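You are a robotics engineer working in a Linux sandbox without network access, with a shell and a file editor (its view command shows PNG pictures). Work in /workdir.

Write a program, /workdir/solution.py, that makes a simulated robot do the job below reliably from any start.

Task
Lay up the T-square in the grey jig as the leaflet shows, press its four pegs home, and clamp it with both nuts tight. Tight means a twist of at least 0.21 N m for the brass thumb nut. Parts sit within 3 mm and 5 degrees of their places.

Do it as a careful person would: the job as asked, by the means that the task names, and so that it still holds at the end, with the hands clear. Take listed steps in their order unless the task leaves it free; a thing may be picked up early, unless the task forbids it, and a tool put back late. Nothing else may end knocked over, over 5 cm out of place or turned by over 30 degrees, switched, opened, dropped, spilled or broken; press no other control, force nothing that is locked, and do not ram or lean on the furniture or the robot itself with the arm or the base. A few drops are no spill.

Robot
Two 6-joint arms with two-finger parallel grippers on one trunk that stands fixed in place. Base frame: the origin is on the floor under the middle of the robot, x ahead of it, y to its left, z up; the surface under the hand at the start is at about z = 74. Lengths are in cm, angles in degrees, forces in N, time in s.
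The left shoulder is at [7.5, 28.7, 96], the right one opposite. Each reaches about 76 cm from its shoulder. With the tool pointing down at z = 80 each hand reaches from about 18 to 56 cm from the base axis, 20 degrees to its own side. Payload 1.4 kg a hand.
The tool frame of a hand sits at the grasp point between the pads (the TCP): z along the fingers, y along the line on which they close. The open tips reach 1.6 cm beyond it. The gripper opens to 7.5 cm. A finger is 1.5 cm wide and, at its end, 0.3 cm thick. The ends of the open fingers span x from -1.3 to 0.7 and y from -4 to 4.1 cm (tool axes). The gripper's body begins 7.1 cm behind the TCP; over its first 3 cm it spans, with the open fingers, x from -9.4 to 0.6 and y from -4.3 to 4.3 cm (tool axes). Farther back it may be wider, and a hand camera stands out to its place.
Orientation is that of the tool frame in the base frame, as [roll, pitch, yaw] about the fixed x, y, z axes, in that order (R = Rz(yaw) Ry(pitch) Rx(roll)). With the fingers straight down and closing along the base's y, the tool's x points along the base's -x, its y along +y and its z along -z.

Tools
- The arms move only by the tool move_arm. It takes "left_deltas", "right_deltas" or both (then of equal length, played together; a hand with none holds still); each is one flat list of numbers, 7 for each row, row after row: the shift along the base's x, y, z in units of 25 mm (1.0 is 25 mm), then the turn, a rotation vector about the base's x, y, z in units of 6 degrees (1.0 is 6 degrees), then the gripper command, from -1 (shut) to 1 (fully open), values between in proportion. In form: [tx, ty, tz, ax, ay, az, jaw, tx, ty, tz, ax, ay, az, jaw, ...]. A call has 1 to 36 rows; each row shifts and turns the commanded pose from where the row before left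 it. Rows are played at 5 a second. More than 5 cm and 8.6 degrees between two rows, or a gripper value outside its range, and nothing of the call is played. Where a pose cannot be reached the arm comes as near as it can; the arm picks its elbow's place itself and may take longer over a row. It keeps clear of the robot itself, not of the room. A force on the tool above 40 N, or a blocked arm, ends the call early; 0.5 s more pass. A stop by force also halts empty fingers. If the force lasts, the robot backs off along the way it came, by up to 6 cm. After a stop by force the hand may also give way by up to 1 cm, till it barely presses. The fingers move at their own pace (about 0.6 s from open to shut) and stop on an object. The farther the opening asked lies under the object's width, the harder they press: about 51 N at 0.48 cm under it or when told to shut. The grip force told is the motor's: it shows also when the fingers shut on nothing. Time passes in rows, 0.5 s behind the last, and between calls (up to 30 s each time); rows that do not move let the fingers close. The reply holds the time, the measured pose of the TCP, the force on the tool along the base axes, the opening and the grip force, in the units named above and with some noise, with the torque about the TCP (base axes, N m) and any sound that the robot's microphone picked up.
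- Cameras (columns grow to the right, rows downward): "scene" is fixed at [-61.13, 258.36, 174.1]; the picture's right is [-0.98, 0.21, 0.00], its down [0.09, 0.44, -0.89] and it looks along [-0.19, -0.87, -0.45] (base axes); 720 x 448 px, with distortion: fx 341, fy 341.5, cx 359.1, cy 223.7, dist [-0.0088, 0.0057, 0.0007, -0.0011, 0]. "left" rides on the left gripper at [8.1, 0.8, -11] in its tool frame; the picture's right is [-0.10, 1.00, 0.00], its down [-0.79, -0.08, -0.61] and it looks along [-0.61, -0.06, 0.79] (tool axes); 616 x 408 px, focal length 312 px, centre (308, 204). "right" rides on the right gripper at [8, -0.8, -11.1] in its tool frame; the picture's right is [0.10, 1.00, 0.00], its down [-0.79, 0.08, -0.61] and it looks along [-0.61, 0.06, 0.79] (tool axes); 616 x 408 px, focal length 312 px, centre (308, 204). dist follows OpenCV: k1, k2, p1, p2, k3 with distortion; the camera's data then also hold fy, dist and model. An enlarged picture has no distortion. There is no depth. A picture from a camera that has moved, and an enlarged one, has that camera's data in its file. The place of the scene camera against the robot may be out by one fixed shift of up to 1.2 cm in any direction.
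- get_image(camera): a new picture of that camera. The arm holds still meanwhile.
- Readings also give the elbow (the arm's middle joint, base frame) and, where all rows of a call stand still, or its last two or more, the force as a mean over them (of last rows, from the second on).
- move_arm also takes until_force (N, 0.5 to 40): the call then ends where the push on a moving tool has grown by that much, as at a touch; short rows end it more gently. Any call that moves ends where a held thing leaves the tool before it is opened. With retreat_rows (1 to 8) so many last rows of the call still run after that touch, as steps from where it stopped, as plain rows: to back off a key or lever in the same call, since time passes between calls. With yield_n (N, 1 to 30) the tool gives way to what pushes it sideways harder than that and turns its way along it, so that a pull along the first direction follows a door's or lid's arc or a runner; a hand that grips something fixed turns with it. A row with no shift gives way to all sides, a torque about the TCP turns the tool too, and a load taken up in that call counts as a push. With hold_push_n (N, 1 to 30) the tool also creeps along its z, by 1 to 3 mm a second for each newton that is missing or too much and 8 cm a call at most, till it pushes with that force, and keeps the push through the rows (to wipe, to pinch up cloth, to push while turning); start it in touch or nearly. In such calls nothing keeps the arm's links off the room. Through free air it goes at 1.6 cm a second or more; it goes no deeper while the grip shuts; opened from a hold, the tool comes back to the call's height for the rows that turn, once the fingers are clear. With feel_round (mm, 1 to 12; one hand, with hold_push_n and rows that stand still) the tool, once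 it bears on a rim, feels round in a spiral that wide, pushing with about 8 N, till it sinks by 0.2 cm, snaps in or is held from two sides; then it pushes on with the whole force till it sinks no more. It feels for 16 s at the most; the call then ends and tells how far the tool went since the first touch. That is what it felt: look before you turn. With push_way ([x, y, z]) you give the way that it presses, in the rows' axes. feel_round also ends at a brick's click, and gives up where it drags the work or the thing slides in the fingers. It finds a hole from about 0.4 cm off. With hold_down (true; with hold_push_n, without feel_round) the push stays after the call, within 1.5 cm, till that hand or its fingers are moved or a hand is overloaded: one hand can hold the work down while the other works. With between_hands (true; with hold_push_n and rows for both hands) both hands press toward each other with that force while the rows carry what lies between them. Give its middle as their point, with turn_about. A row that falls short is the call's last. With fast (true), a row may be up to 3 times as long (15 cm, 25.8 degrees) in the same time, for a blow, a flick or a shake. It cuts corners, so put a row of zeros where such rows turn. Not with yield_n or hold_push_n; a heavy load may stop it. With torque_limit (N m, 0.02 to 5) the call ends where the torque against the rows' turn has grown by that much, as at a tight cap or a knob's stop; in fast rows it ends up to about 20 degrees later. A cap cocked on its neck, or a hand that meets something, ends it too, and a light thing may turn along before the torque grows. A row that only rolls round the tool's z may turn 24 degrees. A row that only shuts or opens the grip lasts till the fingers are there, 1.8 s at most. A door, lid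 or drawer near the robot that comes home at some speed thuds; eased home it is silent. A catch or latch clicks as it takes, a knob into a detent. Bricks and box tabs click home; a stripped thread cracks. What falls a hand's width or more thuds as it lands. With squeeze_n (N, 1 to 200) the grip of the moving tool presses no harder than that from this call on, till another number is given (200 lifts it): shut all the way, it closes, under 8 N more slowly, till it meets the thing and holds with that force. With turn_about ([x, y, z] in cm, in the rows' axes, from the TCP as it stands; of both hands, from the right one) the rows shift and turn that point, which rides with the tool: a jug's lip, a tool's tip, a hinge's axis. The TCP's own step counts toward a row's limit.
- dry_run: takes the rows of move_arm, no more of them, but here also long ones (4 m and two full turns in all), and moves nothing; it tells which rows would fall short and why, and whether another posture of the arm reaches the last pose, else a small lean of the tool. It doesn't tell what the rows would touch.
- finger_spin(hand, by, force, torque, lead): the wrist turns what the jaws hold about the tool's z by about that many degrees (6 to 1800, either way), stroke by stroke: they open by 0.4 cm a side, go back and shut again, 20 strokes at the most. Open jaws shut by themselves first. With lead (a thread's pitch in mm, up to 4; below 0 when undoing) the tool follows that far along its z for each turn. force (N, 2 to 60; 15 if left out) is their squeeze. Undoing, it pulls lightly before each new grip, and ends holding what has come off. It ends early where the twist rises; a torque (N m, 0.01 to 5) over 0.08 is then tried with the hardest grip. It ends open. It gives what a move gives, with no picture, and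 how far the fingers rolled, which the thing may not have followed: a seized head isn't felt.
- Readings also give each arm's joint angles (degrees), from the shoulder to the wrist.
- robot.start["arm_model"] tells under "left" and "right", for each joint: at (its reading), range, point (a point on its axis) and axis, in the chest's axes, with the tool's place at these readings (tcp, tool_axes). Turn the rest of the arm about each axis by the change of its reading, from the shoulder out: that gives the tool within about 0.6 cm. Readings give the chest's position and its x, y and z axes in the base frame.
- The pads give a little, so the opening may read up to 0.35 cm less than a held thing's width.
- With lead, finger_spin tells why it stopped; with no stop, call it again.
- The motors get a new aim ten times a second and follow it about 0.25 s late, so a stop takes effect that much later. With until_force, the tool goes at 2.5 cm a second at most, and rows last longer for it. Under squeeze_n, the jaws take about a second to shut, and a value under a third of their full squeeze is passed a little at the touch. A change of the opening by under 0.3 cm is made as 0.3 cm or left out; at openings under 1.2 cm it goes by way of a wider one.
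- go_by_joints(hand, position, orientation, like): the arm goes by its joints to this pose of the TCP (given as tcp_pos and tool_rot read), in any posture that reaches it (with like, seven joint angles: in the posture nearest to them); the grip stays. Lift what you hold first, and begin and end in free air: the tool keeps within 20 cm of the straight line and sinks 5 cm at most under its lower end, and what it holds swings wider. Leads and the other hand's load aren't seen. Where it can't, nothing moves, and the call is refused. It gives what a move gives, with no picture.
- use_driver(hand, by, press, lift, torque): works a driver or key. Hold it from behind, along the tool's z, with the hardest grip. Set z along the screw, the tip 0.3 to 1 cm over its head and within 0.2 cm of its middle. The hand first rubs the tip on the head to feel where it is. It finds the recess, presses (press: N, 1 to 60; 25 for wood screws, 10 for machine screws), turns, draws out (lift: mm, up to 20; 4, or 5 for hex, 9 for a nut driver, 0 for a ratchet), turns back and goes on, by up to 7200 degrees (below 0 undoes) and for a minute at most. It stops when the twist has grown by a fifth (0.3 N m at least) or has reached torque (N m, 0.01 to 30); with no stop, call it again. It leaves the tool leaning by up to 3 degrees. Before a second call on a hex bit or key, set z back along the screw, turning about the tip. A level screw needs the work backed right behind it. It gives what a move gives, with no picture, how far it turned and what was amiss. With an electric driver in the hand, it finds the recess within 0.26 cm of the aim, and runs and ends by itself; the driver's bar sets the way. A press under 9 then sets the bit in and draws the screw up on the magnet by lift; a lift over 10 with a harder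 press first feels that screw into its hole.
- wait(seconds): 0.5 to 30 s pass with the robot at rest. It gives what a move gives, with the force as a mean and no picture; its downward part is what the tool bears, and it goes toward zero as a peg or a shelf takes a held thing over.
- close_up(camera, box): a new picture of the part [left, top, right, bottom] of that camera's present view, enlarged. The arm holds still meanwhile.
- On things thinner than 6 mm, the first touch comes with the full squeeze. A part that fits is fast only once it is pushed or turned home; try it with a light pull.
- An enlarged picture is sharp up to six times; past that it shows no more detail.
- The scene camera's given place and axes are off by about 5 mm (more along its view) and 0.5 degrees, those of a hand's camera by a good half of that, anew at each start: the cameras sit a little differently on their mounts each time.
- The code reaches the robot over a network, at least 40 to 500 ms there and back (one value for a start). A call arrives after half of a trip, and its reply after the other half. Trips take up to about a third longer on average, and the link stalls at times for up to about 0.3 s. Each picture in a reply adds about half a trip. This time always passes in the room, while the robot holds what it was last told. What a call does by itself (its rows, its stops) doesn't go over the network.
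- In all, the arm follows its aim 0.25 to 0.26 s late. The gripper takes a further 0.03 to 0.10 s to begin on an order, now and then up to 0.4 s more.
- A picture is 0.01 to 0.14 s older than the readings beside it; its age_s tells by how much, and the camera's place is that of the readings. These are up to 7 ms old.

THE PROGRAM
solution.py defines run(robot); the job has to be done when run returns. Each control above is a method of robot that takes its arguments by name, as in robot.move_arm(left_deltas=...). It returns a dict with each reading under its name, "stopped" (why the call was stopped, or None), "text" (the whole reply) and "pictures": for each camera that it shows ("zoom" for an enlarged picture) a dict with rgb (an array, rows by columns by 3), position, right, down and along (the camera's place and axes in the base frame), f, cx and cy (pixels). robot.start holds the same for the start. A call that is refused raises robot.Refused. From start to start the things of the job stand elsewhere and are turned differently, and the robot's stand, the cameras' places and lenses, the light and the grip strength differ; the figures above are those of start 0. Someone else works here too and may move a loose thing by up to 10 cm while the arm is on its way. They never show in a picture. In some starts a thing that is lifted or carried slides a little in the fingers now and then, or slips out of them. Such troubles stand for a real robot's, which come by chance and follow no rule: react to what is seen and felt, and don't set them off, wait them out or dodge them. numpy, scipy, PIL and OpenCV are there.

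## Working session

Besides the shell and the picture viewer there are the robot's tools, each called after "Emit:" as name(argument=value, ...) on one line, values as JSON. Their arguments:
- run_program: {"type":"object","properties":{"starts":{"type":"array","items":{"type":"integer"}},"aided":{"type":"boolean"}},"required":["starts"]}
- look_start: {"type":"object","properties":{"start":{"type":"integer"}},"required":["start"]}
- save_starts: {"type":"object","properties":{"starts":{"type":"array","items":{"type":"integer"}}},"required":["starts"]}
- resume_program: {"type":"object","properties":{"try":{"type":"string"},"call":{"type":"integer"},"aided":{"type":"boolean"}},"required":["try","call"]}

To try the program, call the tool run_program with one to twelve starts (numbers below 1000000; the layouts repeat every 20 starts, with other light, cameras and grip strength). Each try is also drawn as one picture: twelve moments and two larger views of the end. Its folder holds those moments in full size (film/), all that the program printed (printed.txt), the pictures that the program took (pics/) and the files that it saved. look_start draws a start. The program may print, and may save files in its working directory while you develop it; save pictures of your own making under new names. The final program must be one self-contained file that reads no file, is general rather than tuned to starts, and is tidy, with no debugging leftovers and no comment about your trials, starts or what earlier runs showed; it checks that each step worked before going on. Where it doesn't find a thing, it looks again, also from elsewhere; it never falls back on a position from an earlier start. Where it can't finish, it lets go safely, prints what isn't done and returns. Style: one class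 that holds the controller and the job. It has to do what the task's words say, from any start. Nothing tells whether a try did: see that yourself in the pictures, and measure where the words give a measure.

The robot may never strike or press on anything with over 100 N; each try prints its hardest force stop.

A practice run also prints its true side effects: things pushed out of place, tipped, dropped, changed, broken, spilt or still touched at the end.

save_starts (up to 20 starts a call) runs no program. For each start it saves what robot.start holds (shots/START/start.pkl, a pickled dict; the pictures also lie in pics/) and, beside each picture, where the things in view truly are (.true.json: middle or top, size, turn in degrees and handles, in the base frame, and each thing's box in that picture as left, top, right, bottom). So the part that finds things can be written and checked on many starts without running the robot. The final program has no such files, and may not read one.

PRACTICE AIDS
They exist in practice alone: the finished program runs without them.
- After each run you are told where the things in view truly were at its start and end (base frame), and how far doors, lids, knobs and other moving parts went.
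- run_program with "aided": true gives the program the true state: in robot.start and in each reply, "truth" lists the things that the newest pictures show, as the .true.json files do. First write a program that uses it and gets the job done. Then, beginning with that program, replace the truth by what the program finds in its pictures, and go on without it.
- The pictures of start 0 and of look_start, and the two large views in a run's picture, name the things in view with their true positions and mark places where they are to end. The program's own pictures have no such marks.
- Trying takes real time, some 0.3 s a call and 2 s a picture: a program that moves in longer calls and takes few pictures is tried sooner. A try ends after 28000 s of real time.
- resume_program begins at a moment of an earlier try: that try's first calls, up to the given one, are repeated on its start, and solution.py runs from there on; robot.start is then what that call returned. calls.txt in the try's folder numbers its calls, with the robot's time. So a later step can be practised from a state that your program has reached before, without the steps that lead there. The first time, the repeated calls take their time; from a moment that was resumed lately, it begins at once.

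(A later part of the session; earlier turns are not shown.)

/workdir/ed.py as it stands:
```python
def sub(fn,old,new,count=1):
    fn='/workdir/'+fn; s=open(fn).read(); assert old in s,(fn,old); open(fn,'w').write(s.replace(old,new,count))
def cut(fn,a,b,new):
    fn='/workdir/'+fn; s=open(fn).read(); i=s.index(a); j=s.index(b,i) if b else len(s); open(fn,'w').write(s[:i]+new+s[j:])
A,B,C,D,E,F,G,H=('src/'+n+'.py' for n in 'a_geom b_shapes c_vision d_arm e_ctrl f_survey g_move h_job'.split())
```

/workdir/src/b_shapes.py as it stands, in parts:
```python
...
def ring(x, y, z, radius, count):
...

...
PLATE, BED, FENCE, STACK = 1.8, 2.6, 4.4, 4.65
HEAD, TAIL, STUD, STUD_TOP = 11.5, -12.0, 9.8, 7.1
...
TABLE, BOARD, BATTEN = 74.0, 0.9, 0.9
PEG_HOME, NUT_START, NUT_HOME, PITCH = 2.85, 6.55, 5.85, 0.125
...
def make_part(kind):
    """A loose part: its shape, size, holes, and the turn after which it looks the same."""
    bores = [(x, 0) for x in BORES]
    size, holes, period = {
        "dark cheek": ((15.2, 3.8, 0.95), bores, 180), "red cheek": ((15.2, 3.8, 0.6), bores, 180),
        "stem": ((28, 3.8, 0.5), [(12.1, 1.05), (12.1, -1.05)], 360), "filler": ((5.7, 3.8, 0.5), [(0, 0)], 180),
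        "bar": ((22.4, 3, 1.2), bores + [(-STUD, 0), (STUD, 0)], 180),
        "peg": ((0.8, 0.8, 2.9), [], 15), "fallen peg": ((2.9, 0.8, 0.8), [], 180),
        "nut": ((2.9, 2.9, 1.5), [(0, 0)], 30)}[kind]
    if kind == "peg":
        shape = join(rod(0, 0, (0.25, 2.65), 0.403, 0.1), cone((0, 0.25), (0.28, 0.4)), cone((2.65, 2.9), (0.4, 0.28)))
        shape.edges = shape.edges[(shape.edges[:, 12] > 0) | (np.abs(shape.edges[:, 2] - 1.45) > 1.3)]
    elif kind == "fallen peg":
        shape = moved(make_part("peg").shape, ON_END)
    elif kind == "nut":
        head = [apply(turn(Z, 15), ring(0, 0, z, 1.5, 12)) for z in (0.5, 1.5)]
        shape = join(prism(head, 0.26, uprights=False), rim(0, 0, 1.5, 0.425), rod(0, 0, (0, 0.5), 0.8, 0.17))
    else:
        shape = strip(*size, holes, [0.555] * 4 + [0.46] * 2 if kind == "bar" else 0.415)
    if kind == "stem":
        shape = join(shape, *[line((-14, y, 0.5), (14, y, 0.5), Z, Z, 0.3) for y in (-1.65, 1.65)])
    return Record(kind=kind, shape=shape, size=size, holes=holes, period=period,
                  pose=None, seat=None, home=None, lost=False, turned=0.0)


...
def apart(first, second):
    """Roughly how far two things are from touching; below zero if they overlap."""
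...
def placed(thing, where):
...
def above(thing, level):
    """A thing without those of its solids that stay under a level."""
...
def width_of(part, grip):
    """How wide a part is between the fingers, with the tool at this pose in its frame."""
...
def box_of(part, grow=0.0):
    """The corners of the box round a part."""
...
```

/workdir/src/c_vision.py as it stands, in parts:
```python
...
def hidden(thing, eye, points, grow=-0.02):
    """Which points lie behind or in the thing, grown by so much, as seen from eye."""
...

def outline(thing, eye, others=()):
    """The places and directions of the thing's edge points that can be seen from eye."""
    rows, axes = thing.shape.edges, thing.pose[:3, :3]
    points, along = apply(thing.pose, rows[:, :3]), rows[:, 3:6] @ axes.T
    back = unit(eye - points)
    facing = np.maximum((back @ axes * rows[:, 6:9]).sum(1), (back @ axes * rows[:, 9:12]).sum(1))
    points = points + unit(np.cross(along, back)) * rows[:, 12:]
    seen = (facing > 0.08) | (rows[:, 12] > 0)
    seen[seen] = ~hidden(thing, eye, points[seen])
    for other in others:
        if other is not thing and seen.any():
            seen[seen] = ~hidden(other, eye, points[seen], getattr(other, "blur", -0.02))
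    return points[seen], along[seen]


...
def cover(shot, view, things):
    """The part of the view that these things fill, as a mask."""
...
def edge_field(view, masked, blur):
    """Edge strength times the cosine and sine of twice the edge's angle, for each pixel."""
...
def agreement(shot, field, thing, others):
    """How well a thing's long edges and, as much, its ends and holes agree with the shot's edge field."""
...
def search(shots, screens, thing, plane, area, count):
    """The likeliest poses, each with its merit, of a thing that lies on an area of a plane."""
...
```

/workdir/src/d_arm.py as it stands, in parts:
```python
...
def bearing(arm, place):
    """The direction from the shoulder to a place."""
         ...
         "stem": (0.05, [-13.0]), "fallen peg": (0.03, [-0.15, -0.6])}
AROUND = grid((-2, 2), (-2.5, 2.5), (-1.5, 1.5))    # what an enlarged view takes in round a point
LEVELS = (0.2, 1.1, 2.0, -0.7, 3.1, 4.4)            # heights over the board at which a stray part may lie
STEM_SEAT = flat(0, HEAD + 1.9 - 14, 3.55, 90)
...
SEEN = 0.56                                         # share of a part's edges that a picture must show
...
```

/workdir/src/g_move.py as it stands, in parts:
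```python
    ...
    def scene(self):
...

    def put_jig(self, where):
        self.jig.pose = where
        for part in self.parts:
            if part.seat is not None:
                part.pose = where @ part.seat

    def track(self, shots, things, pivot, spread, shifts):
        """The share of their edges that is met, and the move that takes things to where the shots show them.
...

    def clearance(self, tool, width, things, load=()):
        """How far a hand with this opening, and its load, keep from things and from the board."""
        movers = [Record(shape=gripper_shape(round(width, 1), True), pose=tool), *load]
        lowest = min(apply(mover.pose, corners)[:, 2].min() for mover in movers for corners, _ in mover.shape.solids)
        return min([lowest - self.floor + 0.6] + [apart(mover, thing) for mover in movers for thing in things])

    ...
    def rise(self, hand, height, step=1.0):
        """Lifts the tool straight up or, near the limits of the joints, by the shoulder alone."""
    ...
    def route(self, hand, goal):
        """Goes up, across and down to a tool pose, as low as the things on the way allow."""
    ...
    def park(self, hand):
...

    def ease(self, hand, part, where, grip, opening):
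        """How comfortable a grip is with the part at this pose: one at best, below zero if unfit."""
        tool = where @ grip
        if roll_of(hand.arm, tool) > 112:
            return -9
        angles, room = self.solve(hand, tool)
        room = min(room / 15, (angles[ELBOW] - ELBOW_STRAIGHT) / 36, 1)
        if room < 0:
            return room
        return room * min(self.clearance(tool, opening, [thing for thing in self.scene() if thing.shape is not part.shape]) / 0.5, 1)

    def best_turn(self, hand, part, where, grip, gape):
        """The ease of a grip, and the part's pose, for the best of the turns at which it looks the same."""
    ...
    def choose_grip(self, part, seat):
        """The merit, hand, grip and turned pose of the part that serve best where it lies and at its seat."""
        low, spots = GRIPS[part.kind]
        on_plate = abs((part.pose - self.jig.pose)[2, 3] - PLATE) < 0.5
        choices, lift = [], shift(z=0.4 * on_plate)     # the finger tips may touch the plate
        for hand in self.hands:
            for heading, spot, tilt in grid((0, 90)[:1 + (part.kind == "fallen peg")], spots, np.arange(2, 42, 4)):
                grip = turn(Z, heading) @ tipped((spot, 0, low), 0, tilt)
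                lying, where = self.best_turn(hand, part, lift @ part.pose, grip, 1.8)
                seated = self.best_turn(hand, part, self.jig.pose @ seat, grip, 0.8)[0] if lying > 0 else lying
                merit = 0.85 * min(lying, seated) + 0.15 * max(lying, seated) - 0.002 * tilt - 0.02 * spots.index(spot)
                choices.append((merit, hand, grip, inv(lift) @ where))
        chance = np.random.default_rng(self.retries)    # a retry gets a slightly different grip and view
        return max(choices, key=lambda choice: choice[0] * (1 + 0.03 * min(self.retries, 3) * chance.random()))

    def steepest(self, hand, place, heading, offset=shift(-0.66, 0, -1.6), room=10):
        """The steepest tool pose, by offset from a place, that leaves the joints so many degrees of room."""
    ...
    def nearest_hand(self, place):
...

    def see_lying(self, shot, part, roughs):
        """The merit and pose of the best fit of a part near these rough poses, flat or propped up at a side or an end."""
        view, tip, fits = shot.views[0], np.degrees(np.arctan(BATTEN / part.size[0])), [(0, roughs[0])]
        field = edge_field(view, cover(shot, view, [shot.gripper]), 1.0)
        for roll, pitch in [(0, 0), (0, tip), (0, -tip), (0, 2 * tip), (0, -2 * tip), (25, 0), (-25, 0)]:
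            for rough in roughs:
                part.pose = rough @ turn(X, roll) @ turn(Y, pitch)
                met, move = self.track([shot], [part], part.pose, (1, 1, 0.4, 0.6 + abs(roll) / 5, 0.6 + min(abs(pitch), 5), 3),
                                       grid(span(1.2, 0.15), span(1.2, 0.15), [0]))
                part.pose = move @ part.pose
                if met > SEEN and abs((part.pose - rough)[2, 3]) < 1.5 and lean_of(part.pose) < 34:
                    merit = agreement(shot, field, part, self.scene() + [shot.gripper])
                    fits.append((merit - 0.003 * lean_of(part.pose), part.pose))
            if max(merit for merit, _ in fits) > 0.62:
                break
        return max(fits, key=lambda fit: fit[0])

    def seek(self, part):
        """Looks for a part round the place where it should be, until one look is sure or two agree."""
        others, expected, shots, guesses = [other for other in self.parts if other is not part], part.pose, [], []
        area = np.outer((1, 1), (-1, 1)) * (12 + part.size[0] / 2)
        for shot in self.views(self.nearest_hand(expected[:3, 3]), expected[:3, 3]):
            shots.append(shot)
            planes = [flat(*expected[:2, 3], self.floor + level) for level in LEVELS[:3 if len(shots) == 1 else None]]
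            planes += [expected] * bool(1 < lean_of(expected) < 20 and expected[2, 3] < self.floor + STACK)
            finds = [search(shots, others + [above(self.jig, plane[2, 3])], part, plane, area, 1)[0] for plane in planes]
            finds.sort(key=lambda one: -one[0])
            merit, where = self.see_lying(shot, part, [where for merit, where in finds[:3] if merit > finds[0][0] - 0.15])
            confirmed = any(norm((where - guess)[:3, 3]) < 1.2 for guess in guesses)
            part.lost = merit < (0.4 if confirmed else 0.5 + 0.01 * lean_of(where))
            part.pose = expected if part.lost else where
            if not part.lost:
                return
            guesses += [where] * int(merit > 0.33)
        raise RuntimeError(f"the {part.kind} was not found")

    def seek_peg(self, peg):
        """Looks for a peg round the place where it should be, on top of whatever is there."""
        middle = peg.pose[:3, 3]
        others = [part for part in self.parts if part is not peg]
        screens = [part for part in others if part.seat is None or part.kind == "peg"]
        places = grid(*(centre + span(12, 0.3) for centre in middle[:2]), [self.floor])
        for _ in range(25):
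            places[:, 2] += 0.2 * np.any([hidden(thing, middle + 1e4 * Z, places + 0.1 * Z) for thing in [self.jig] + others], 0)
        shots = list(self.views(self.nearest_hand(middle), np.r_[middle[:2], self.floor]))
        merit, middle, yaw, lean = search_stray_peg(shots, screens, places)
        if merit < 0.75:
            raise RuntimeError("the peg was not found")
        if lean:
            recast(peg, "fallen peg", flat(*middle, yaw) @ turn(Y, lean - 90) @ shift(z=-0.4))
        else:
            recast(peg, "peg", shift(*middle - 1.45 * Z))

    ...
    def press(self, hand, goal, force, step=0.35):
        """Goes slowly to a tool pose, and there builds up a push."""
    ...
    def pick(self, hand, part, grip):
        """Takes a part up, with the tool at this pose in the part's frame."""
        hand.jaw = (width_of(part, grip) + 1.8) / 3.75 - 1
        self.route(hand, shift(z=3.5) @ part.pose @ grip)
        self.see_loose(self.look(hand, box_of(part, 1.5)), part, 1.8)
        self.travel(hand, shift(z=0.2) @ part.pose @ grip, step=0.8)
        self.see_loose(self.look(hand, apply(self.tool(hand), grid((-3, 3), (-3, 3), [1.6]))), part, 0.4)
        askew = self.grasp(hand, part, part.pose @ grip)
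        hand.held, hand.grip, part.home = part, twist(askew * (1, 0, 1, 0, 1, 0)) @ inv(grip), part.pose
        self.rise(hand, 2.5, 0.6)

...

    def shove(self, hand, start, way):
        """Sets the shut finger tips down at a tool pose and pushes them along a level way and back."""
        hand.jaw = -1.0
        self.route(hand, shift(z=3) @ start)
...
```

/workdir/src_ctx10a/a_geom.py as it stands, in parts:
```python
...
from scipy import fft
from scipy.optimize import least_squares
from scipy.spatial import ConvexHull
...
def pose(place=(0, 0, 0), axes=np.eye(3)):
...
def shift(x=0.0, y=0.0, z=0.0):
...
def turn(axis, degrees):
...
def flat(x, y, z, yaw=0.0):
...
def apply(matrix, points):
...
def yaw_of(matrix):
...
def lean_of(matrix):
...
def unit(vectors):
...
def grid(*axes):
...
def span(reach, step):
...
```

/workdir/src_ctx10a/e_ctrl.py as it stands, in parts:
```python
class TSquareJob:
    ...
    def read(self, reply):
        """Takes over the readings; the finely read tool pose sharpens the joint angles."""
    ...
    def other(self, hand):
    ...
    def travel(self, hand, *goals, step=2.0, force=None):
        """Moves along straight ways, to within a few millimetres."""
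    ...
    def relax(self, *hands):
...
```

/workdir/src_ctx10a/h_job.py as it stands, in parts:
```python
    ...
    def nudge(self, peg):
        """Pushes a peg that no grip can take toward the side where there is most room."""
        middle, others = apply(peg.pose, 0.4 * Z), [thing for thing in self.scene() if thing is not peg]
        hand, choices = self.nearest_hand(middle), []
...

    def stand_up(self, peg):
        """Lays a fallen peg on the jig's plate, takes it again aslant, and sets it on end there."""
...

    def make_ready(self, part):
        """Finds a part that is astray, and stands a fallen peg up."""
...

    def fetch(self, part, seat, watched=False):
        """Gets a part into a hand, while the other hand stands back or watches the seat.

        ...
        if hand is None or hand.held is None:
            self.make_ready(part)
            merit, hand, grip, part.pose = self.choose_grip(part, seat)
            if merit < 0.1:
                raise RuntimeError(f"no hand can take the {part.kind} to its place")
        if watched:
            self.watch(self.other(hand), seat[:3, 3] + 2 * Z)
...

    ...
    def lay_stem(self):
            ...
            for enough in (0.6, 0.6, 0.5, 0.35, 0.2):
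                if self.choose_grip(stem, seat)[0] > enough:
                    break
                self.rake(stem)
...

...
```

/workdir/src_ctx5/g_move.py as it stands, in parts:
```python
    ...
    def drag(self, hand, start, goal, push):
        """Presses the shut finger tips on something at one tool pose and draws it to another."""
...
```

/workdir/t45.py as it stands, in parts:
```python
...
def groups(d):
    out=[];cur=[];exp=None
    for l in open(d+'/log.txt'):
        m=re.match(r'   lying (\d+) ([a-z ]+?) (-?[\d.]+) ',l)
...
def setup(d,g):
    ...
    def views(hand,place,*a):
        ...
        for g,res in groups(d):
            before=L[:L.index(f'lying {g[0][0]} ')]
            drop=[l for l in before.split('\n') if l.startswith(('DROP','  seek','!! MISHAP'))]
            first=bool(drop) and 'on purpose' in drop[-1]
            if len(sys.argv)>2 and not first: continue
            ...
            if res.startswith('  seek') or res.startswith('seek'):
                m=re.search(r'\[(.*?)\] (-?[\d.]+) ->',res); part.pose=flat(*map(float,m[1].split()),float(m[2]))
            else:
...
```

```bash
cd /workdir; cat > t47.py <<'E'
from t45 import *
d='runs/060_start120'; g=[x for x in groups(d) if x[0][0][0]==125][0]
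s,part,shots=setup(d,g[0])
others=[p for p in s.parts if p is not part]; area=np.outer((1,1),(-1,1))*26
done=[]
for shot in s.views(None,None):
    done.append(shot)
    for sh in ([shot],done):
        finds=[search(sh,others+[above(s.jig,s.floor+lv)],part,flat(46,-9.3,s.floor+lv),area,1)[0] for lv in LEVELS]; finds.sort(key=lambda o:-o[0])
        R=[w for m,w in finds[:3]]
        s.see_lying(shot,part,R); s.see_lying(shot,part,[w@turn(Z,180) for w in R])
E
python t47.py | cut -c1-120
```

```text
      125 0.52 [50.98 -9.12 78.41] -103.4 [0.43 4.9 ]
      125 0.61 [51.   -9.12 78.38] 76.6 [-0.4  -4.94]
      125 0.52 [50.98 -9.12 78.41] -103.4 [0.43 4.9 ]
      125 0.61 [51.   -9.12 78.38] 76.6 [-0.4  -4.94]
      128 0.52 [50.99 -8.64 78.56] -105.9 [-0.14  1.71]
      128 0.63 [51.12 -8.97 78.27] 76.2 [-0.23 -4.51]
      128 0.52 [51.01 -8.69 78.51] -105.4 [-0.05  2.32]
      128 0.63 [51.11 -8.89 78.31] 75.8 [-0.16 -3.92]
      131 0.28 [ 71.14 -14.02  77.77] 84.9 [22.73  3.68]
      131 0.22 [ 71.22 -14.27  77.69] -95.4 [-22.7   -3.86]
      131 0.33 [ 50.92 -10.11  78.22] -104.5 [0.18 0.25]
      131 0.39 [51.02 -9.35 78.51] 77.3 [-0.77 -5.93]
```

```bash
cd /workdir; cat > p3.py <<'E'
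from ed import *
sub(G,'''                if met > SEEN and abs((part.pose - rough)[2, 3]) < 1.5 and lean_of(part.pose) < 34:
                    merit = agreement(shot, field, part, self.scene() + [shot.gripper])
                    fits.append((merit - 0.003 * lean_of(part.pose), part.pose))
''','''                if met > SEEN and abs((part.pose - rough)[2, 3]) < 1.5 and lean_of(part.pose) < 40 and apart(part, self.jig) > -0.8:
                    for where in (part.pose @ turn(Z, yaw) for yaw in range(0, part.period, 180)):
                        merit = agreement(shot, field, placed(part, where), self.scene() + [shot.gripper])
                        fits.append((merit - 0.003 * lean_of(where), where))
''')
sub(G,'''    def clearance(self, tool, width, things, load=()):
        """How far a hand with this opening, and its load, keep from things and from the board."""''',
'''    def clearance(self, tool, width, things, load=(), floor=np.inf):
        """How far a hand with this opening, and its load, keep from things and from the board or a lower floor."""''')
sub(G,'''[lowest - self.floor + 0.6]''','''[lowest - min(self.floor, floor) + 0.6]''')
sub(G,'''    def ease(self, hand, part, where, grip, opening):''','''    def room_for(self, part, tool, opening):
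        """The clearance of a hand that is about to take a part."""
        others = [thing for thing in self.scene() if thing.shape is not part.shape]
        return self.clearance(tool, opening, others, floor=box_of(part)[:, 2].min())

    def ease(self, hand, part, where, grip, opening):''')
sub(G,'''        return room * min(self.clearance(tool, opening, [thing for thing in self.scene() if thing.shape is not part.shape]) / 0.5, 1)
''','''        return room * min(self.room_for(placed(part, where), tool, opening) / 0.5, 1)
''')
sub(G,'''self.best_turn(hand, part, lift @ part.pose, grip, 1.8)''','''self.best_turn(hand, part, lift @ part.pose, grip, GAPES[-1])''')
sub(G,'''        hand.jaw = (width_of(part, grip) + 1.8) / 3.75 - 1
''','''        tool, width = shift(z=0.4) @ part.pose @ grip, width_of(part, grip)
        hand.jaw = (width + max(GAPES, key=lambda gape: min(self.room_for(part, tool, width + gape), 0.25))) / 3.75 - 1
''')
sub(D,'''AROUND =''','''GAPES = (1.8, 1.4, 1.0)                             # how much wider than a part the fingers open, as room allows
AROUND =''')
sub(G,'''    def shove(self, hand, start, way):
        """Sets the shut finger tips down at a tool pose and pushes them along a level way and back."""''','''    def shove(self, hand, start, way):
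        """Sets the shut finger tips down at a tool pose and pushes them along a level way and back."""''')
sub(H,'''    def stand_up(self, peg):''','''    def drag(self, part, seat):
        """Drags a flat part that no grip can take, by its top, to where a grip promises best."""
        others, top = [thing for thing in self.scene() if thing is not part], apply(part.pose, part.size[2] * Z)

        def promise(way):
            stages = [placed(part, shift(*share * way + 0.5 * Z) @ part.pose) for share in (0.5, 1)]
            if min(apart(stage, thing) for stage in stages for thing in others) < 0:
                return -9
            return self.choose_grip(placed(part, shift(*way) @ part.pose), seat)[0] - 0.04 * norm(way)

        ways = apply(turn(Z, yaw_of(part.pose)), np.vstack([ring(0, 0, 0, far, 8) for far in (1.2, 3, 6)]))
        hand, way = self.nearest_hand(top), max(ways, key=promise)
        start = self.steepest(hand, top, bearing(hand.arm, top), room=20)
        hand.jaw, part.lost = -1.0, True
        self.park(self.other(hand))
        self.route(hand, shift(z=3) @ start)
        self.press(hand, start, -6 * Z)
        self.travel(hand, shift(*way) @ self.tool(hand), step=0.25, force=2.5 * unit(way) - 6 * Z)
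        self.relax(hand)
        self.rise(hand, 4)
        part.pose = shift(*way) @ part.pose

    def stand_up(self, peg):''')
cut(H,'    def make_ready(self, part):','    def fetch(','''    def make_ready(self, part, seat):
        """Finds a part that is astray and brings it to where it can be taken. Returns the hand and the grip."""
        for _ in range(4):
            if part.lost:
                (self.seek_peg if part.kind.endswith("peg") else self.seek)(part)
            if part.kind == "fallen peg":
                self.stand_up(part)
                continue
            merit, hand, grip, where = self.choose_grip(part, seat)
            if merit > 0.1:
                part.pose = where
                return hand, grip
            self.nudge(part) if part.kind == "peg" else self.drag(part, seat)
        raise RuntimeError(f"no hand can take the {part.kind} to its place")

''')
sub(H,'''            self.make_ready(part)
            merit, hand, grip, part.pose = self.choose_grip(part, seat)
            if merit < 0.1:
                raise RuntimeError(f"no hand can take the {part.kind} to its place")
''','''            hand, grip = self.make_ready(part, seat)
''')
sub(H,'''                if self.choose_grip(stem, seat)[0] > enough:
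''','''                if self.choose_grip(stem, seat)[0] > enough or apart(stem, self.jig) < 1:
''')
E
python p3.py; cat > t48.py <<'E'
from t45 import *
SE={'dark cheek':shift(0,HEAD,BED),'red cheek':shift(0,HEAD,4.05),'bar':shift(0,HEAD,STACK),'stem':shift(y=-2)@STEM_SEAT,'filler':shift(4.75,HEAD,3.55),'nut':shift(-STUD,HEAD,NUT_START)}
ims=[]
for d in sorted(sum([glob.glob('runs/'+a) for a in sys.argv[1].split(',')],[])):
    L=open(d+'/log.txt').read()
    for g,res in groups(d):
        before=L[:L.index(f'lying {g[0][0]} ')]
        drop=[l for l in before.split('\n') if l.startswith(('DROP','  seek','!! MISHAP'))]
        if not(drop and 'on purpose' in drop[-1]): continue
        s,part,shots=setup(d,g)
        m=re.search(r'\[(.*?)\]',drop[-2]); part.pose=flat(*map(float,m[1].split()))
        print(d[5:],part.kind,[x[2] for x in g],res[-40:]); t=time.time()
        try: s.seek(part); ok='ok'
        except RuntimeError as e: ok='LOST'; part.pose=s.fit
        m,h,grip,w=s.choose_grip(part,SE[part.kind])
        tool=shift(z=.4)@w@grip; part.pose=w
        print('   =>',ok,round(time.time()-t),'s grip',round(m,2),h.side,apply(grip,[.66,0,1.6]),round(180-lean_of(grip)),[round(float(s.room_for(part,tool,width_of(part,grip)+x)),2) for x in GAPES])
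        if m<.1 and ok=='ok':
            s.park=lambda h:0; s.route=lambda h,g:0; s.press=lambda *a:0; s.travel=lambda *a,**k:0; s.relax=s.park; s.rise=s.route
            t=time.time(); p0=part.pose; s.drag(part,SE[part.kind]); print('    drag',(part.pose-p0)[:3,3],round(s.choose_grip(part,SE[part.kind])[0],2),round(time.time()-t),'s')
E
python t48.py '060_*' | cut -c1-140
```

```text
060_start110 filler [0.51] -4.9 -> [ 62.39 -20.27  75.12] 177.2 0.0
      256 0.52 [ 62.39 -20.27  75.12] 177.1 [-0.    0.02]
   => ok 3 s grip 0.69 right [-0.2   0.    0.04] 34 [1.26, 1.26, 1.26]
060_start110 bar [0.42, 0.45] 1] -9.9 -> [49.9  11.53 74.59] 169.7 0.3
      693 0.41 [49.8 11.6 75. ] 169.6 [-0.01 -0.07]
      696 0.44 [49.9  11.52 74.59] 169.7 [0.22 0.13]
   => ok 10 s grip 0.5 left [-3.    0.    0.25] 6 [0.02, 0.22, 0.38]
060_start111 dark cheek [0.37, 0.48]  ] -6.5 -> [52.02 11.22 74.67] 172.5 0.3
      64 0.37 [52.12 11.28 74.92] 172.5 [-1.27 -0.17]
      67 0.47 [52.02 11.22 74.67] 172.6 [0.19 0.16]
   => ok 8 s grip -0.07 right [-3.5   0.    0.15] 34 [-0.74, -0.54, -0.39]
    drag [ 5.95 -0.78  0.  ] 0.69 3 s
060_start112 dark cheek [0.48, 0.54] .73] -2.4 -> [57.2  23.79 75.49] 6.1 0.3
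      63 0.48 [57.14 23.84 75.63] 6.0 [0.  0.2]
      66 0.54 [57.21 23.79 75.49] 6.0 [-0.03 -0.17]
   => ok 7 s grip 0.98 left [-3.5   0.    0.15] 10 [1.73, 1.73, 1.73]
060_start112 stem [0.38, 0.52] 07] 52.4 -> [70.52 -6.92 75.44] 54.7 0.2
      151 0.38 [70.64 -6.78 75.3 ] 54.7 [-0.25  0.39]
      154 0.52 [70.52 -6.92 75.44] 54.7 [0.21 0.15]
   => ok 15 s grip 0.92 right [-13.     0.     0.05] 38 [1.61, 1.61, 1.61]
060_start112 red cheek [0.63] 2.7 ] 0.3 -> [56.3  32.   75.62] 0.2 0.1
      363 0.6 [56.19 32.   75.83] -179.7 [-0.01 -0.48]
   => ok 4 s grip 0.76 left [-3.    0.    0.04] 22 [2.0, 2.0, 2.0]
060_start112 bar [0.48, 0.55] 28] 0.1 -> [58.75 15.81 75.57] 179.2 0.4
      740 0.46 [58.79 15.82 75.69] 178.9 [ 0.49 -0.04]
      743 0.53 [58.73 15.83 75.64] 179.0 [ 1.02 -0.13]
   => ok 9 s grip 0.51 left [-3.    0.    0.25] 14 [1.94, 1.95, 1.95]
060_start112 nut [0.0, 0.0, 0.0]  'fetch', 'make_ready', '_seek', 'seek']
      876 0.0 [35.82 -4.   75.1 ] 29.6 [0. 0.]
      879 0.47 [39.21  5.98 78.12] 19.7 [0.   0.01]
      882 0.0 [39.57  3.05 78.  ] 0.0 [0. 0.]
   => LOST 5 s grip -0.06 left [-0.3  0.   0.5] 26 [-0.56, -0.56, -0.56]
060_start114 dark cheek [0.22, 0.2, 0.44]  'fetch', 'make_ready', '_seek', 'seek']
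      70 0.37 [51.28 13.02 75.98] 178.2 [-34.39  -0.37]
      73 0.25 [51.17 13.06 76.16] 177.5 [-35.7   -1.07]
      76 0.44 [50.68 12.39 76.75] 178.2 [-22.98  -1.08]
   => ok 11 s grip 0.97 left [-3.5   0.    0.15] 14 [0.46, 0.6, 0.68]
060_start115 filler [0.6] 2] 0.7 -> [ 68.34 -26.13  76.01] 3.2 0.1
      238 0.6 [ 68.35 -26.13  76.01] 3.2 [-0.01  0.07]
   => ok 3 s grip 0.65 right [-0.9   0.    0.04] 38 [0.94, 0.75, 0.65]
060_start115 red cheek [0.58, 0.57] 7] -0.0 -> [54.33 30.6  74.78] 172.8 1.2
      306 0.57 [54.37 30.49 75.14] 172.4 [15.27  0.18]
      309 0.55 [54.33 30.61 74.79] 172.9 [ 0.45 -0.05]
   => ok 8 s grip 0.77 left [-3.8   0.    0.04] 2 [1.04, 1.04, 1.04]
060_start115 bar [0.5, 0.57] 1.83] 3.0 -> [56.27 19.15 75.52] 3.2 0.3
      773 0.49 [56.49 19.15 75.71] 3.0 [-0.44 -0.02]
      776 0.55 [56.28 19.13 75.51] 3.1 [-0.49  0.14]
   => ok 10 s grip 0.53 left [-3.    0.    0.25] 10 [1.84, 1.84, 1.85]
060_start116 dark cheek [0.22, 0.29, 0.47]  'fetch', 'make_ready', '_seek', 'seek']
      66 0.22 [51.54 11.59 75.04] 170.3 [ 0.   -0.05]
      69 0.28 [44.39  7.96 76.74] 169.6 [-10.    -0.01]
      72 0.47 [51.82 11.43 74.7 ] 170.3 [-0.05  0.29]
   => LOST 11 s grip -0.21 left [3.2  0.   0.15] 10 [-0.46, -0.42, -0.23]
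060_start117 dark cheek [0.52] 3.32] 0.7 -> [55.29 24.31 75.73] 0.9 0.2
      63 0.51 [55.29 24.31 75.74] 0.9 [-0.02  0.21]
   => ok 4 s grip 0.98 left [-3.5   0.    0.15] 10 [2.0, 2.0, 2.0]
060_start117 filler [0.5] -5.1 -> [ 64.17 -12.3   74.95] 175.5 0.0
      227 0.51 [ 64.17 -12.3   74.96] 175.5 [-0.04 -0.  ]
   => ok 3 s grip 0.73 right [-0.2   0.    0.04] 38 [1.09, 1.09, 1.09]
060_start117 red cheek [0.59, 0.57] 48] -1.8 -> [55.45 29.5  74.84] 1.5 15.1
      358 0.57 [55.38 29.31 75.22] 1.0 [ 0.06 -0.73]
   => ok 4 s grip 0.69 left [-3.    0.    0.04] 18 [1.32, 1.32, 1.32]
060_start118 dark cheek [0.5, 0.59] 2.5 ] 0.6 -> [54.11 24.86 75.36] 0.9 0.2
      71 0.49 [54.26 24.78 75.71] 0.7 [-0.02  0.2 ]
      74 0.59 [54.11 24.86 75.35] 0.9 [-0.    0.23]
   => ok 7 s grip 0.98 left [-3.5   0.    0.15] 10 [1.24, 1.24, 1.24]
060_start118 stem [0.42, 0.55] 05] 60.7 -> [68.94 -4.5  75.8 ] 60.5 2.1
      161 0.42 [69.87 -3.52 75.28] 59.9 [-0.17 -0.1 ]
      164 0.54 [68.97 -4.53 75.77] 60.8 [ 0.64 -2.16]
   => ok 15 s grip 0.92 right [-13.     0.     0.05] 38 [1.07, 1.07, 1.07]
060_start118 red cheek [0.58, 0.59] ] -4.7 -> [54.67 22.09 75.13] 179.7 14.7
      364 0.56 [54.74 22.08 75.1 ] 179.4 [-11.7   -0.26]
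      367 0.57 [54.65 22.08 75.18] 179.5 [-12.86  -0.12]
   => ok 8 s grip 0.5 left [-3.    0.    0.04] 18 [0.03, 0.2, 0.39]
060_start119 stem [0.43, 0.55] 3 ] 66.6 -> [65.67 -4.69 76.05] 60.8 0.6
      150 0.43 [65.87 -4.73 75.67] 62.1 [ 0.17 -1.6 ]
      153 0.54 [65.91 -5.05 75.57] 64.0 [ 0.3 -4. ]
   => ok 15 s grip 0.94 right [-13.     0.     0.05] 30 [1.0, 1.11, 1.12]
060_start120 stem [0.0, 0.0, 0.0] ot found') ['lay_stem', '_seek', 'seek']
      125 0.0 [47.69 -9.23 76.9 ] -102.2 [0. 0.]
      128 0.62 [51.91 -9.21 77.08] 72.9 [-0.18  0.08]
   => ok 8 s grip -0.61 right [-13.     0.     0.05] 2 [-0.4, -0.33, -0.3]
    drag [0.35 1.15 0.  ] -0.77 0 s
060_start121 bar [0.5] 6] -6.2 -> [54.45 10.36 74.9 ] 172.9 0.3
      567 0.49 [54.47 10.35 74.87] 172.9 [ 0.14 -0.11]
   => LOST 4 s grip 0.15 left [-0.5   0.    0.25] 14 [-0.23, -0.04, 0.12]
```

```bash
cd /workdir; cat > p4.py <<'E'
from ed import *
sub(A,'from scipy.optimize import least_squares','from scipy.optimize import least_squares, linprog')
sub(C,'''def outline(thing, eye, others=()):''','''def surface(things, places):
    """These places, each raised onto the top of whatever covers it."""
    for _ in range(30):
        covered = np.any([hidden(thing, places[0] + 1e4 * Z, places + 0.1 * Z) for thing in things], 0)
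        places = places + 0.2 * np.outer(covered, Z)
        if not covered.any():
            break
    return places


def unsupported(part, things, floor):
    """How far a part's underside is, at the most, from where it would come to rest on these things."""
    length, width = np.array(part.size[:2]) / 2
    spots = apply(part.pose, grid(span(length, length / 30), span(width, width / 5), [0]))
    level = np.c_[spots[:, :2] - part.pose[:2, 3], np.ones(len(spots))]
    heights = surface(things, np.c_[spots[:, :2], np.full(len(spots), floor)])[:, 2]
    misses = spots[:, 2] - level @ linprog(Z, -level, -heights, bounds=(None, None)).x
    return np.abs(misses - np.clip(misses.mean(), -0.5, 0.5)).max()


def outline(thing, eye, others=()):''')
cut(G,'    def see_lying(','    def seek(self','''    def see_lying(self, shot, part, roughs):
        """The merit and pose of the best fit of a part near these rough poses, flat or propped up at a side or an end."""
        view, tip, fits = shot.views[0], np.degrees(np.arctan(BATTEN / part.size[0])), [(0, roughs[0])]
        field, others = edge_field(view, cover(shot, view, [shot.gripper]), 1.0), self.around(part)
        for roll, pitch in [(0, 0), (0, tip), (0, -tip), (0, 2 * tip), (0, -2 * tip), (25, 0), (-25, 0)]:
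            for rough in roughs:
                part.pose = rough @ turn(X, roll) @ turn(Y, pitch)
                met, move = self.track([shot], [part], part.pose, (1, 1, 0.4, 0.6 + abs(roll) / 5, 0.6 + min(abs(pitch), 5), 3),
                                       grid(span(1.2, 0.15), span(1.2, 0.15), [0]))
                part.pose = move @ part.pose
                if met > SEEN and lean_of(part.pose) < 40:
                    doubt = 0.001 * lean_of(part.pose) + 0.08 * max(unsupported(part, others, self.floor) - 0.15, 0)
                    for where in (part.pose @ turn(Z, yaw) for yaw in range(0, part.period, 180)):
                        fits.append((agreement(shot, field, placed(part, where), others + [shot.gripper]) - doubt, where))
            if max(merit for merit, _ in fits) > 0.62:
                break
        return max(fits, key=lambda fit: fit[0])

''')
sub(G,'''    def put_jig(self, where):''','''    def around(self, part):
        return [thing for thing in self.scene() if thing.shape is not part.shape]

    def put_jig(self, where):''')
sub(G,'''        others = [thing for thing in self.scene() if thing.shape is not part.shape]
        return self.clearance(tool, opening, others, floor=box_of(part)[:, 2].min())''','''        return self.clearance(tool, opening, self.around(part), floor=box_of(part)[:, 2].min())''')
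sub(G,'''        places = grid(*(centre + span(12, 0.3) for centre in middle[:2]), [self.floor])
        for _ in range(25):
            places[:, 2] += 0.2 * np.any([hidden(thing, middle + 1e4 * Z, places + 0.1 * Z) for thing in [self.jig] + others], 0)
''','''        places = surface([self.jig] + others, grid(*(centre + span(12, 0.3) for centre in middle[:2]), [self.floor]))
''')
sub(H,'''apply(peg.pose, 0.4 * Z), [thing for thing in self.scene() if thing is not peg]''','''apply(peg.pose, 0.4 * Z), self.around(peg)''')
sub(H,'''[thing for thing in self.scene() if thing is not part], apply(part.pose, part.size[2] * Z)''','''self.around(part), apply(part.pose, part.size[2] * Z)''')
E
python p4.py; python t48.py '060_*' | cut -c1-140
```

```text
060_start110 filler [0.51] -4.9 -> [ 62.39 -20.27  75.12] 177.2 0.0
      256 0.52 [ 62.35 -20.27  75.17] 177.2 [-0.11 -0.58]
   => ok 3 s grip 0.69 right [-0.2   0.    0.04] 34 [1.31, 1.31, 1.31]
060_start110 bar [0.42, 0.45] 1] -9.9 -> [49.9  11.53 74.59] 169.7 0.3
      693 0.41 [49.8 11.6 75. ] 169.6 [-0.03 -0.07]
      696 0.44 [49.91 11.52 74.58] 169.7 [0.24 0.23]
   => ok 10 s grip 0.5 left [-3.    0.    0.25] 2 [0.0, 0.19, 0.36]
060_start111 dark cheek [0.37, 0.48]  ] -6.5 -> [52.02 11.22 74.67] 172.5 0.3
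      64 0.38 [52.12 11.28 74.92] 172.5 [-1.27 -0.17]
      67 0.47 [52.02 11.22 74.67] 172.6 [0.19 0.16]
   => ok 8 s grip -0.07 right [-3.5   0.    0.15] 34 [-0.74, -0.54, -0.39]
    drag [ 5.95 -0.78  0.  ] 0.69 3 s
060_start112 dark cheek [0.48, 0.54] .73] -2.4 -> [57.2  23.79 75.49] 6.1 0.3
      63 0.48 [57.14 23.84 75.63] 6.0 [0.  0.2]
      66 0.54 [57.21 23.79 75.49] 6.0 [-0.03 -0.17]
   => ok 8 s grip 0.98 left [-3.5   0.    0.15] 10 [1.73, 1.73, 1.73]
060_start112 stem [0.38, 0.52] 07] 52.4 -> [70.52 -6.92 75.44] 54.7 0.2
      151 0.38 [70.64 -6.78 75.3 ] 54.7 [-0.25  0.39]
      154 0.52 [70.52 -6.92 75.44] 54.7 [0.21 0.15]
   => ok 17 s grip 0.92 right [-13.     0.     0.05] 38 [1.61, 1.61, 1.61]
060_start112 red cheek [0.63] 2.7 ] 0.3 -> [56.3  32.   75.62] 0.2 0.1
      363 0.61 [56.22 32.   75.76] 0.3 [0.02 0.79]
   => ok 5 s grip 0.76 left [-3.    0.    0.04] 22 [1.94, 1.94, 1.94]
060_start112 bar [0.48, 0.55] 28] 0.1 -> [58.75 15.81 75.57] 179.2 0.4
      740 0.47 [58.79 15.82 75.69] 178.9 [ 0.49 -0.04]
      743 0.53 [58.73 15.83 75.64] 179.0 [ 1.02 -0.13]
   => ok 11 s grip 0.51 left [-3.    0.    0.25] 14 [1.94, 1.95, 1.95]
060_start112 nut [0.0, 0.0, 0.0]  'fetch', 'make_ready', '_seek', 'seek']
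      876 0.0 [35.82 -4.   75.1 ] 29.6 [0. 0.]
      879 0.3 [39.21  5.98 78.12] 19.7 [0.   0.01]
      882 0.0 [39.57  3.05 78.  ] 0.0 [0. 0.]
   => LOST 6 s grip -0.06 left [-0.3  0.   0.5] 26 [-0.56, -0.56, -0.56]
060_start114 dark cheek [0.22, 0.2, 0.44]  'fetch', 'make_ready', '_seek', 'seek']
      70 0.43 [51.28 13.02 75.98] 178.2 [-34.39  -0.37]
      73 0.31 [51.17 13.06 76.16] 177.5 [-35.7   -1.07]
      76 0.47 [51.32 12.72 75.91] 177.5 [-26.03   0.06]
   => ok 16 s grip 0.26 left [-3.5   0.    0.15] 22 [0.03, 0.22, 0.4]
060_start115 filler [0.6] 2] 0.7 -> [ 68.34 -26.13  76.01] 3.2 0.1
      238 0.6 [ 68.24 -26.13  76.12] 3.1 [-0.18  1.05]
   => ok 3 s grip 0.65 right [-0.9   0.    0.04] 38 [0.94, 0.75, 0.65]
060_start115 red cheek [0.58, 0.57] 7] -0.0 -> [54.33 30.6  74.78] 172.8 1.2
      306 0.6 [54.37 30.49 75.14] 172.4 [15.27  0.18]
      309 0.55 [54.3  30.46 74.79] 172.9 [18.15  0.32]
   => ok 10 s grip 0.74 left [-3.    0.    0.04] 22 [0.69, 0.75, 0.81]
060_start115 bar [0.5, 0.57] 1.83] 3.0 -> [56.27 19.15 75.52] 3.2 0.3
      773 0.49 [56.49 19.15 75.71] 3.0 [-0.44 -0.02]
      776 0.55 [56.28 19.13 75.51] 3.1 [-0.49  0.14]
   => ok 14 s grip 0.53 left [-3.    0.    0.25] 10 [1.84, 1.84, 1.85]
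060_start116 dark cheek [0.22, 0.29, 0.47]  'fetch', 'make_ready', '_seek', 'seek']
      66 0.11 [51.54 11.59 75.04] 170.3 [ 0.   -0.05]
      69 0.12 [35.14 -7.76 77.02] 79.4 [24.65 -0.1 ]
      72 0.38 [51.34 11.25 75.5 ] 170.6 [ 0.1  -0.67]
   => LOST 18 s grip -0.1 left [3.2  0.   0.15] 10 [-0.33, -0.15, -0.0]
060_start117 dark cheek [0.52] 3.32] 0.7 -> [55.29 24.31 75.73] 0.9 0.2
      63 0.51 [55.29 24.31 75.74] 0.9 [-0.02  0.21]
   => ok 6 s grip 0.98 left [-3.5   0.    0.15] 10 [2.0, 2.0, 2.0]
060_start117 filler [0.5] -5.1 -> [ 64.17 -12.3   74.95] 175.5 0.0
      227 0.51 [ 64.17 -12.3   74.96] 175.5 [-0.04 -0.  ]
   => ok 4 s grip 0.73 right [-0.2   0.    0.04] 38 [1.09, 1.09, 1.09]
060_start117 red cheek [0.59, 0.57] 48] -1.8 -> [55.45 29.5  74.84] 1.5 15.1
      358 0.59 [55.37 29.41 75.3 ] 1.0 [13.41 -0.08]
      361 0.59 [55.45 29.51 74.84] 1.5 [15.13 -0.57]
   => ok 9 s grip 0.68 left [-3.    0.    0.04] 18 [0.77, 0.82, 0.87]
060_start118 dark cheek [0.5, 0.59] 2.5 ] 0.6 -> [54.11 24.86 75.36] 0.9 0.2
      71 0.49 [54.26 24.78 75.71] 0.7 [-0.02  0.2 ]
      74 0.59 [54.11 24.86 75.35] 0.9 [-0.    0.23]
   => ok 10 s grip 0.98 left [-3.5   0.    0.15] 10 [1.24, 1.24, 1.24]
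060_start118 stem [0.42, 0.55] 05] 60.7 -> [68.94 -4.5  75.8 ] 60.5 2.1
      161 0.4 [69.92 -3.47 75.25] 59.8 [-0.11 -0.  ]
      164 0.49 [68.83 -4.36 75.96] 59.5 [ 0.7  -0.86]
   => LOST 21 s grip 0.92 right [-13.     0.     0.05] 38 [1.78, 1.78, 1.78]
060_start118 red cheek [0.58, 0.59] ] -4.7 -> [54.67 22.09 75.13] 179.7 14.7
      364 0.58 [54.74 22.08 75.1 ] 179.4 [-11.7   -0.26]
      367 0.6 [54.65 22.08 75.18] 179.5 [-12.86  -0.12]
   => ok 11 s grip 0.5 left [-3.    0.    0.04] 18 [0.03, 0.2, 0.39]
060_start119 stem [0.43, 0.55] 3 ] 66.6 -> [65.67 -4.69 76.05] 60.8 0.6
      150 0.43 [65.87 -4.73 75.67] 62.1 [ 0.17 -1.6 ]
      153 0.53 [65.78 -4.86 75.82] 62.8 [-0.02 -2.37]
   => ok 21 s grip 0.94 right [-13.     0.     0.05] 30 [0.96, 1.07, 1.19]
060_start120 stem [0.0, 0.0, 0.0] ot found') ['lay_stem', '_seek', 'seek']
      125 0.22 [47.87 -9.12 77.04] 74.9 [-25.6   -1.25]
      128 0.61 [51.1  -8.88 78.33] 75.8 [-0.15 -3.91]
   => ok 21 s grip -0.79 right [-13.     0.     0.05] 2 [-0.21, -0.4, -0.39]
    drag [-0.29 -1.16  0.  ] 0.93 0 s
060_start121 bar [0.5] 6] -6.2 -> [54.45 10.36 74.9 ] 172.9 0.3
      567 0.49 [54.47 10.35 74.87] 172.9 [ 0.14 -0.11]
   => LOST 6 s grip 0.15 left [-0.5   0.    0.25] 14 [-0.23, -0.04, 0.12]
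```

```bash
cd /workdir; python - <<'E'
from ed import *
sub(C,'''    heights = surface(things, np.c_[spots[:, :2], np.full(len(spots), floor)])[:, 2]
''','''    near = [thing for thing in things if apart(part, thing) < 2]
    heights = surface(near, np.c_[spots[:, :2], np.full(len(spots), floor)])[:, 2]
''')
E
cat > t49.py <<'E'
from t45 import *
for d in sorted(sum([glob.glob('runs/'+a) for a in sys.argv[1].split(',')],[])):
    L=open(d+'/log.txt').read()
    for g,res in groups(d):
        if g[0][1]!='stem' or not res.startswith('seek'): continue
        if 'DROP stem' in L[:L.index(f'lying {g[0][0]} ')]: continue
        s,part,shots=setup(d,g)
        m=re.search(r'\[(.*?)\] (-?[\d.]+) ->',res); part.pose=flat(*map(float,m[1].split()),float(m[2]))
        if abs(part.pose[2,3]-s.floor-.9)>.05 and g is not None: part.pose=part.pose@turn(Y,-2.3)
        print(d[5:],[x[2] for x in g],res[res.index('->'):]); t=time.time()
        try: s.seek(part); ok='ok'
        except RuntimeError as e: ok='LOST'
        print('   =>',ok,round(time.time()-t),'s')
E
python t49.py '060_*' | cut -c1-140
```

```text
060_start110 [0.56] -> [70.23 -6.8  76.06] 90.1 0.8
      102 0.56 [70.13 -6.75 76.15] 89.5 [ 0.52 -0.2 ]
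   => ok 8 s
060_start110 [0.52, 0.6] -> [67.67 -5.81 75.98] 59.0 2.9
      111 0.46 [67.45 -5.75 76.44] 58.3 [ 3.77 -0.85]
      114 0.54 [67.5  -5.55 76.23] 56.9 [ 1.66 -0.5 ]
   => ok 16 s
060_start112 [0.52] -> [72.38 -6.95 76.07] 89.7 1.7
      113 0.52 [72.36 -6.94 76.09] 89.5 [ 0.61 -0.14]
   => ok 8 s
060_start112 [0.6] -> [70.29 -6.73 75.21] 53.5 0.8
      122 0.6 [70.26 -6.74 75.25] 53.4 [-0.16 -0.59]
   => ok 7 s
060_start113 [0.53] -> [71.55 -3.41 76.18] 92.3 2.0
      125 0.54 [71.59 -3.42 76.16] 92.4 [ 0.72 -0.32]
   => ok 8 s
060_start113 [0.6] -> [69.32 -1.7  75.78] 59.3 3.2
      134 0.52 [69.08 -1.75 76.04] 58.9 [ 2.1  -2.41]
   => LOST 9 s
060_start115 [0.54] -> [71.21 -2.81 76.01] 93.5 1.0
      96 0.54 [71.12 -2.78 76.08] 93.0 [ 0.68 -0.45]
   => ok 8 s
060_start115 [0.6] -> [68.43 -1.4  75.69] 59.0 3.2
      105 0.54 [67.88 -1.48 76.33] 57.8 [ 3.5  -1.06]
   => ok 8 s
060_start117 [0.54] -> [70.83 -6.21 75.88] 90.6 0.9
      120 0.54 [70.66 -6.14 76.06] 89.7 [0.29 0.33]
   => ok 8 s
060_start117 [0.61] -> [68.68 -5.08 75.64] 59.3 2.9
      129 0.54 [68.44 -5.09 75.96] 58.5 [ 1.08 -1.66]
   => ok 8 s
060_start118 [0.52] -> [70.96 -5.86 75.83] 91.8 1.3
      123 0.52 [70.76 -5.76 75.98] 90.5 [ 0.38 -0.17]
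   => ok 8 s
060_start118 [0.58] -> [68.61 -5.07 75.62] 59.1 3.1
      132 0.5 [68.42 -5.08 75.86] 58.6 [ 0.41 -2.24]
   => LOST 9 s
060_start119 [0.53] -> [70.44 -5.58 76.05] 90.4 2.0
      118 0.52 [70.43 -5.57 76.06] 90.3 [1.94 0.07]
   => ok 8 s
060_start119 [0.57] -> [68.3  -4.47 75.74] 59.2 2.9
      127 0.5 [68.16 -4.48 75.9 ] 59.0 [ 2.15 -2.4 ]
   => LOST 9 s
060_start120 [0.53] -> [70.66 -6.63 76.06] 89.6 1.8
      87 0.52 [70.57 -6.57 76.18] 89.0 [0.27 0.44]
   => ok 8 s
060_start120 [0.54] -> [68.65 -5.54 75.65] 59.7 3.1
      96 0.52 [68.28 -5.57 76.1 ] 58.6 [ 0.99 -1.47]
   => ok 11 s
060_start121 [0.55] -> [70.98 -6.98 75.82] 90.4 1.2
      106 0.54 [70.86 -6.91 75.93] 89.4 [ 0.74 -0.2 ]
   => ok 9 s
060_start121 [0.61] -> [68.55 -6.23 75.61] 59.5 3.3
      115 0.61 [68.4  -6.23 75.8 ] 59.0 [ 0.58 -2.55]
   => ok 7 s
```

```bash
cd /workdir; python - <<'E'
from ed import *
sub(G,'''doubt = 0.001 * lean_of(part.pose) + 0.08 * max(unsupported(part, others, self.floor) - 0.15, 0)''','''doubt = 0.08 * unsupported(part, others, self.floor) if part.lost else 0.003 * lean_of(part.pose)''')
sub(C,'''    return np.abs(misses - np.clip(misses.mean(), -0.5, 0.5)).max()''','''    return max(np.abs(misses - np.clip(misses.mean(), -0.5, 0.5)).max() - 0.15, 0)''')
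sub(C,'''    """How far a part's underside is, at the most, from where it would come to rest on these things."""''','''    """How far a part is from where it would come to rest on these things, beyond what a look may err by."""''')
sub('t48.py','part.pose=flat(*map(float,m[1].split()))','part.pose=flat(*map(float,m[1].split())); part.lost=True')
E
python t49.py '060_start11[0-5]' | cut -c1-140;  python t48.py '060_start11[4578]' | cut -c1-140
```

```text
060_start110 [0.56] -> [70.23 -6.8  76.06] 90.1 0.8
      102 0.55 [70.13 -6.75 76.15] 89.5 [ 0.52 -0.2 ]
   => ok 9 s
060_start110 [0.52, 0.6] -> [67.67 -5.81 75.98] 59.0 2.9
      111 0.52 [67.77 -5.79 75.99] 59.4 [ 0.47 -2.59]
      114 0.54 [67.5  -5.55 76.2 ] 57.0 [ 2.6  -0.57]
   => ok 20 s
060_start112 [0.52] -> [72.38 -6.95 76.07] 89.7 1.7
      113 0.52 [72.36 -6.94 76.09] 89.5 [ 0.61 -0.14]
   => ok 10 s
060_start112 [0.6] -> [70.29 -6.73 75.21] 53.5 0.8
      122 0.59 [70.29 -6.73 75.21] 53.5 [-0.24 -0.72]
   => ok 9 s
060_start113 [0.53] -> [71.55 -3.41 76.18] 92.3 2.0
      125 0.54 [71.59 -3.42 76.16] 92.4 [ 0.72 -0.32]
   => ok 10 s
060_start113 [0.6] -> [69.32 -1.7  75.78] 59.3 3.2
      134 0.6 [69.32 -1.71 75.78] 59.3 [ 0.16 -3.17]
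   => ok 10 s
060_start115 [0.54] -> [71.21 -2.81 76.01] 93.5 1.0
      96 0.54 [71.12 -2.78 76.08] 93.0 [ 0.68 -0.45]
   => ok 9 s
060_start115 [0.6] -> [68.43 -1.4  75.69] 59.0 3.2
      105 0.6 [68.35 -1.41 75.8 ] 58.8 [ 0.3  -2.84]
   => ok 10 s
060_start114 dark cheek [0.22, 0.2, 0.44]  'fetch', 'make_ready', '_seek', 'seek']
      70 0.46 [51.28 13.02 75.98] 178.2 [-34.39  -0.37]
      73 0.34 [51.17 13.06 76.16] 177.5 [-35.7   -1.07]
      76 0.5 [51.32 12.72 75.91] 177.5 [-26.03   0.06]
   => ok 16 s grip 0.26 left [-3.5   0.    0.15] 22 [0.03, 0.22, 0.4]
060_start115 filler [0.6] 2] 0.7 -> [ 68.34 -26.13  76.01] 3.2 0.1
      238 0.6 [ 68.24 -26.13  76.12] 3.1 [-0.18  1.05]
   => ok 4 s grip 0.65 right [-0.9   0.    0.04] 38 [0.94, 0.75, 0.65]
060_start115 red cheek [0.58, 0.57] 7] -0.0 -> [54.33 30.6  74.78] 172.8 1.2
      306 0.62 [54.37 30.49 75.14] 172.4 [15.27  0.18]
      309 0.57 [54.3  30.46 74.79] 172.9 [18.15  0.32]
   => ok 10 s grip 0.74 left [-3.    0.    0.04] 22 [0.69, 0.75, 0.81]
060_start115 bar [0.5, 0.57] 1.83] 3.0 -> [56.27 19.15 75.52] 3.2 0.3
      773 0.49 [56.53 19.14 75.65] 3.0 [-0.51 -0.32]
      776 0.55 [56.28 19.13 75.51] 3.1 [-0.49  0.14]
   => ok 14 s grip 0.53 left [-3.    0.    0.25] 10 [1.84, 1.84, 1.85]
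060_start117 dark cheek [0.52] 3.32] 0.7 -> [55.29 24.31 75.73] 0.9 0.2
      63 0.51 [55.29 24.31 75.74] 0.9 [-0.02  0.21]
   => ok 5 s grip 0.98 left [-3.5   0.    0.15] 10 [2.0, 2.0, 2.0]
060_start117 filler [0.5] -5.1 -> [ 64.17 -12.3   74.95] 175.5 0.0
      227 0.51 [ 64.17 -12.3   74.96] 175.5 [-0.04 -0.  ]
   => ok 3 s grip 0.73 right [-0.2   0.    0.04] 38 [1.09, 1.09, 1.09]
060_start117 red cheek [0.59, 0.57] 48] -1.8 -> [55.45 29.5  74.84] 1.5 15.1
      358 0.61 [55.37 29.41 75.3 ] 1.0 [13.41 -0.08]
      361 0.6 [55.45 29.51 74.84] 1.5 [15.13 -0.57]
   => ok 8 s grip 0.68 left [-3.    0.    0.04] 18 [0.77, 0.82, 0.87]
060_start118 dark cheek [0.5, 0.59] 2.5 ] 0.6 -> [54.11 24.86 75.36] 0.9 0.2
      71 0.49 [54.26 24.78 75.71] 0.7 [-0.02  0.2 ]
      74 0.59 [54.11 24.86 75.35] 0.9 [-0.    0.23]
   => ok 9 s grip 0.98 left [-3.5   0.    0.15] 10 [1.24, 1.24, 1.24]
060_start118 stem [0.42, 0.55] 05] 60.7 -> [68.94 -4.5  75.8 ] 60.5 2.1
      161 0.4 [69.92 -3.47 75.25] 59.8 [-0.11 -0.  ]
      164 0.49 [68.76 -4.28 76.03] 58.9 [ 2.28 -0.47]
   => LOST 20 s grip 0.91 right [-13.     0.     0.05] 38 [1.92, 1.92, 1.92]
060_start118 red cheek [0.58, 0.59] ] -4.7 -> [54.67 22.09 75.13] 179.7 14.7
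      364 0.59 [54.74 22.08 75.1 ] 179.4 [-11.7   -0.26]
      367 0.61 [54.66 22.09 75.13] 179.7 [-14.92   0.14]
   => ok 10 s grip 0.34 left [-3.8   0.    0.04] 6 [-0.07, 0.11, 0.28]
```

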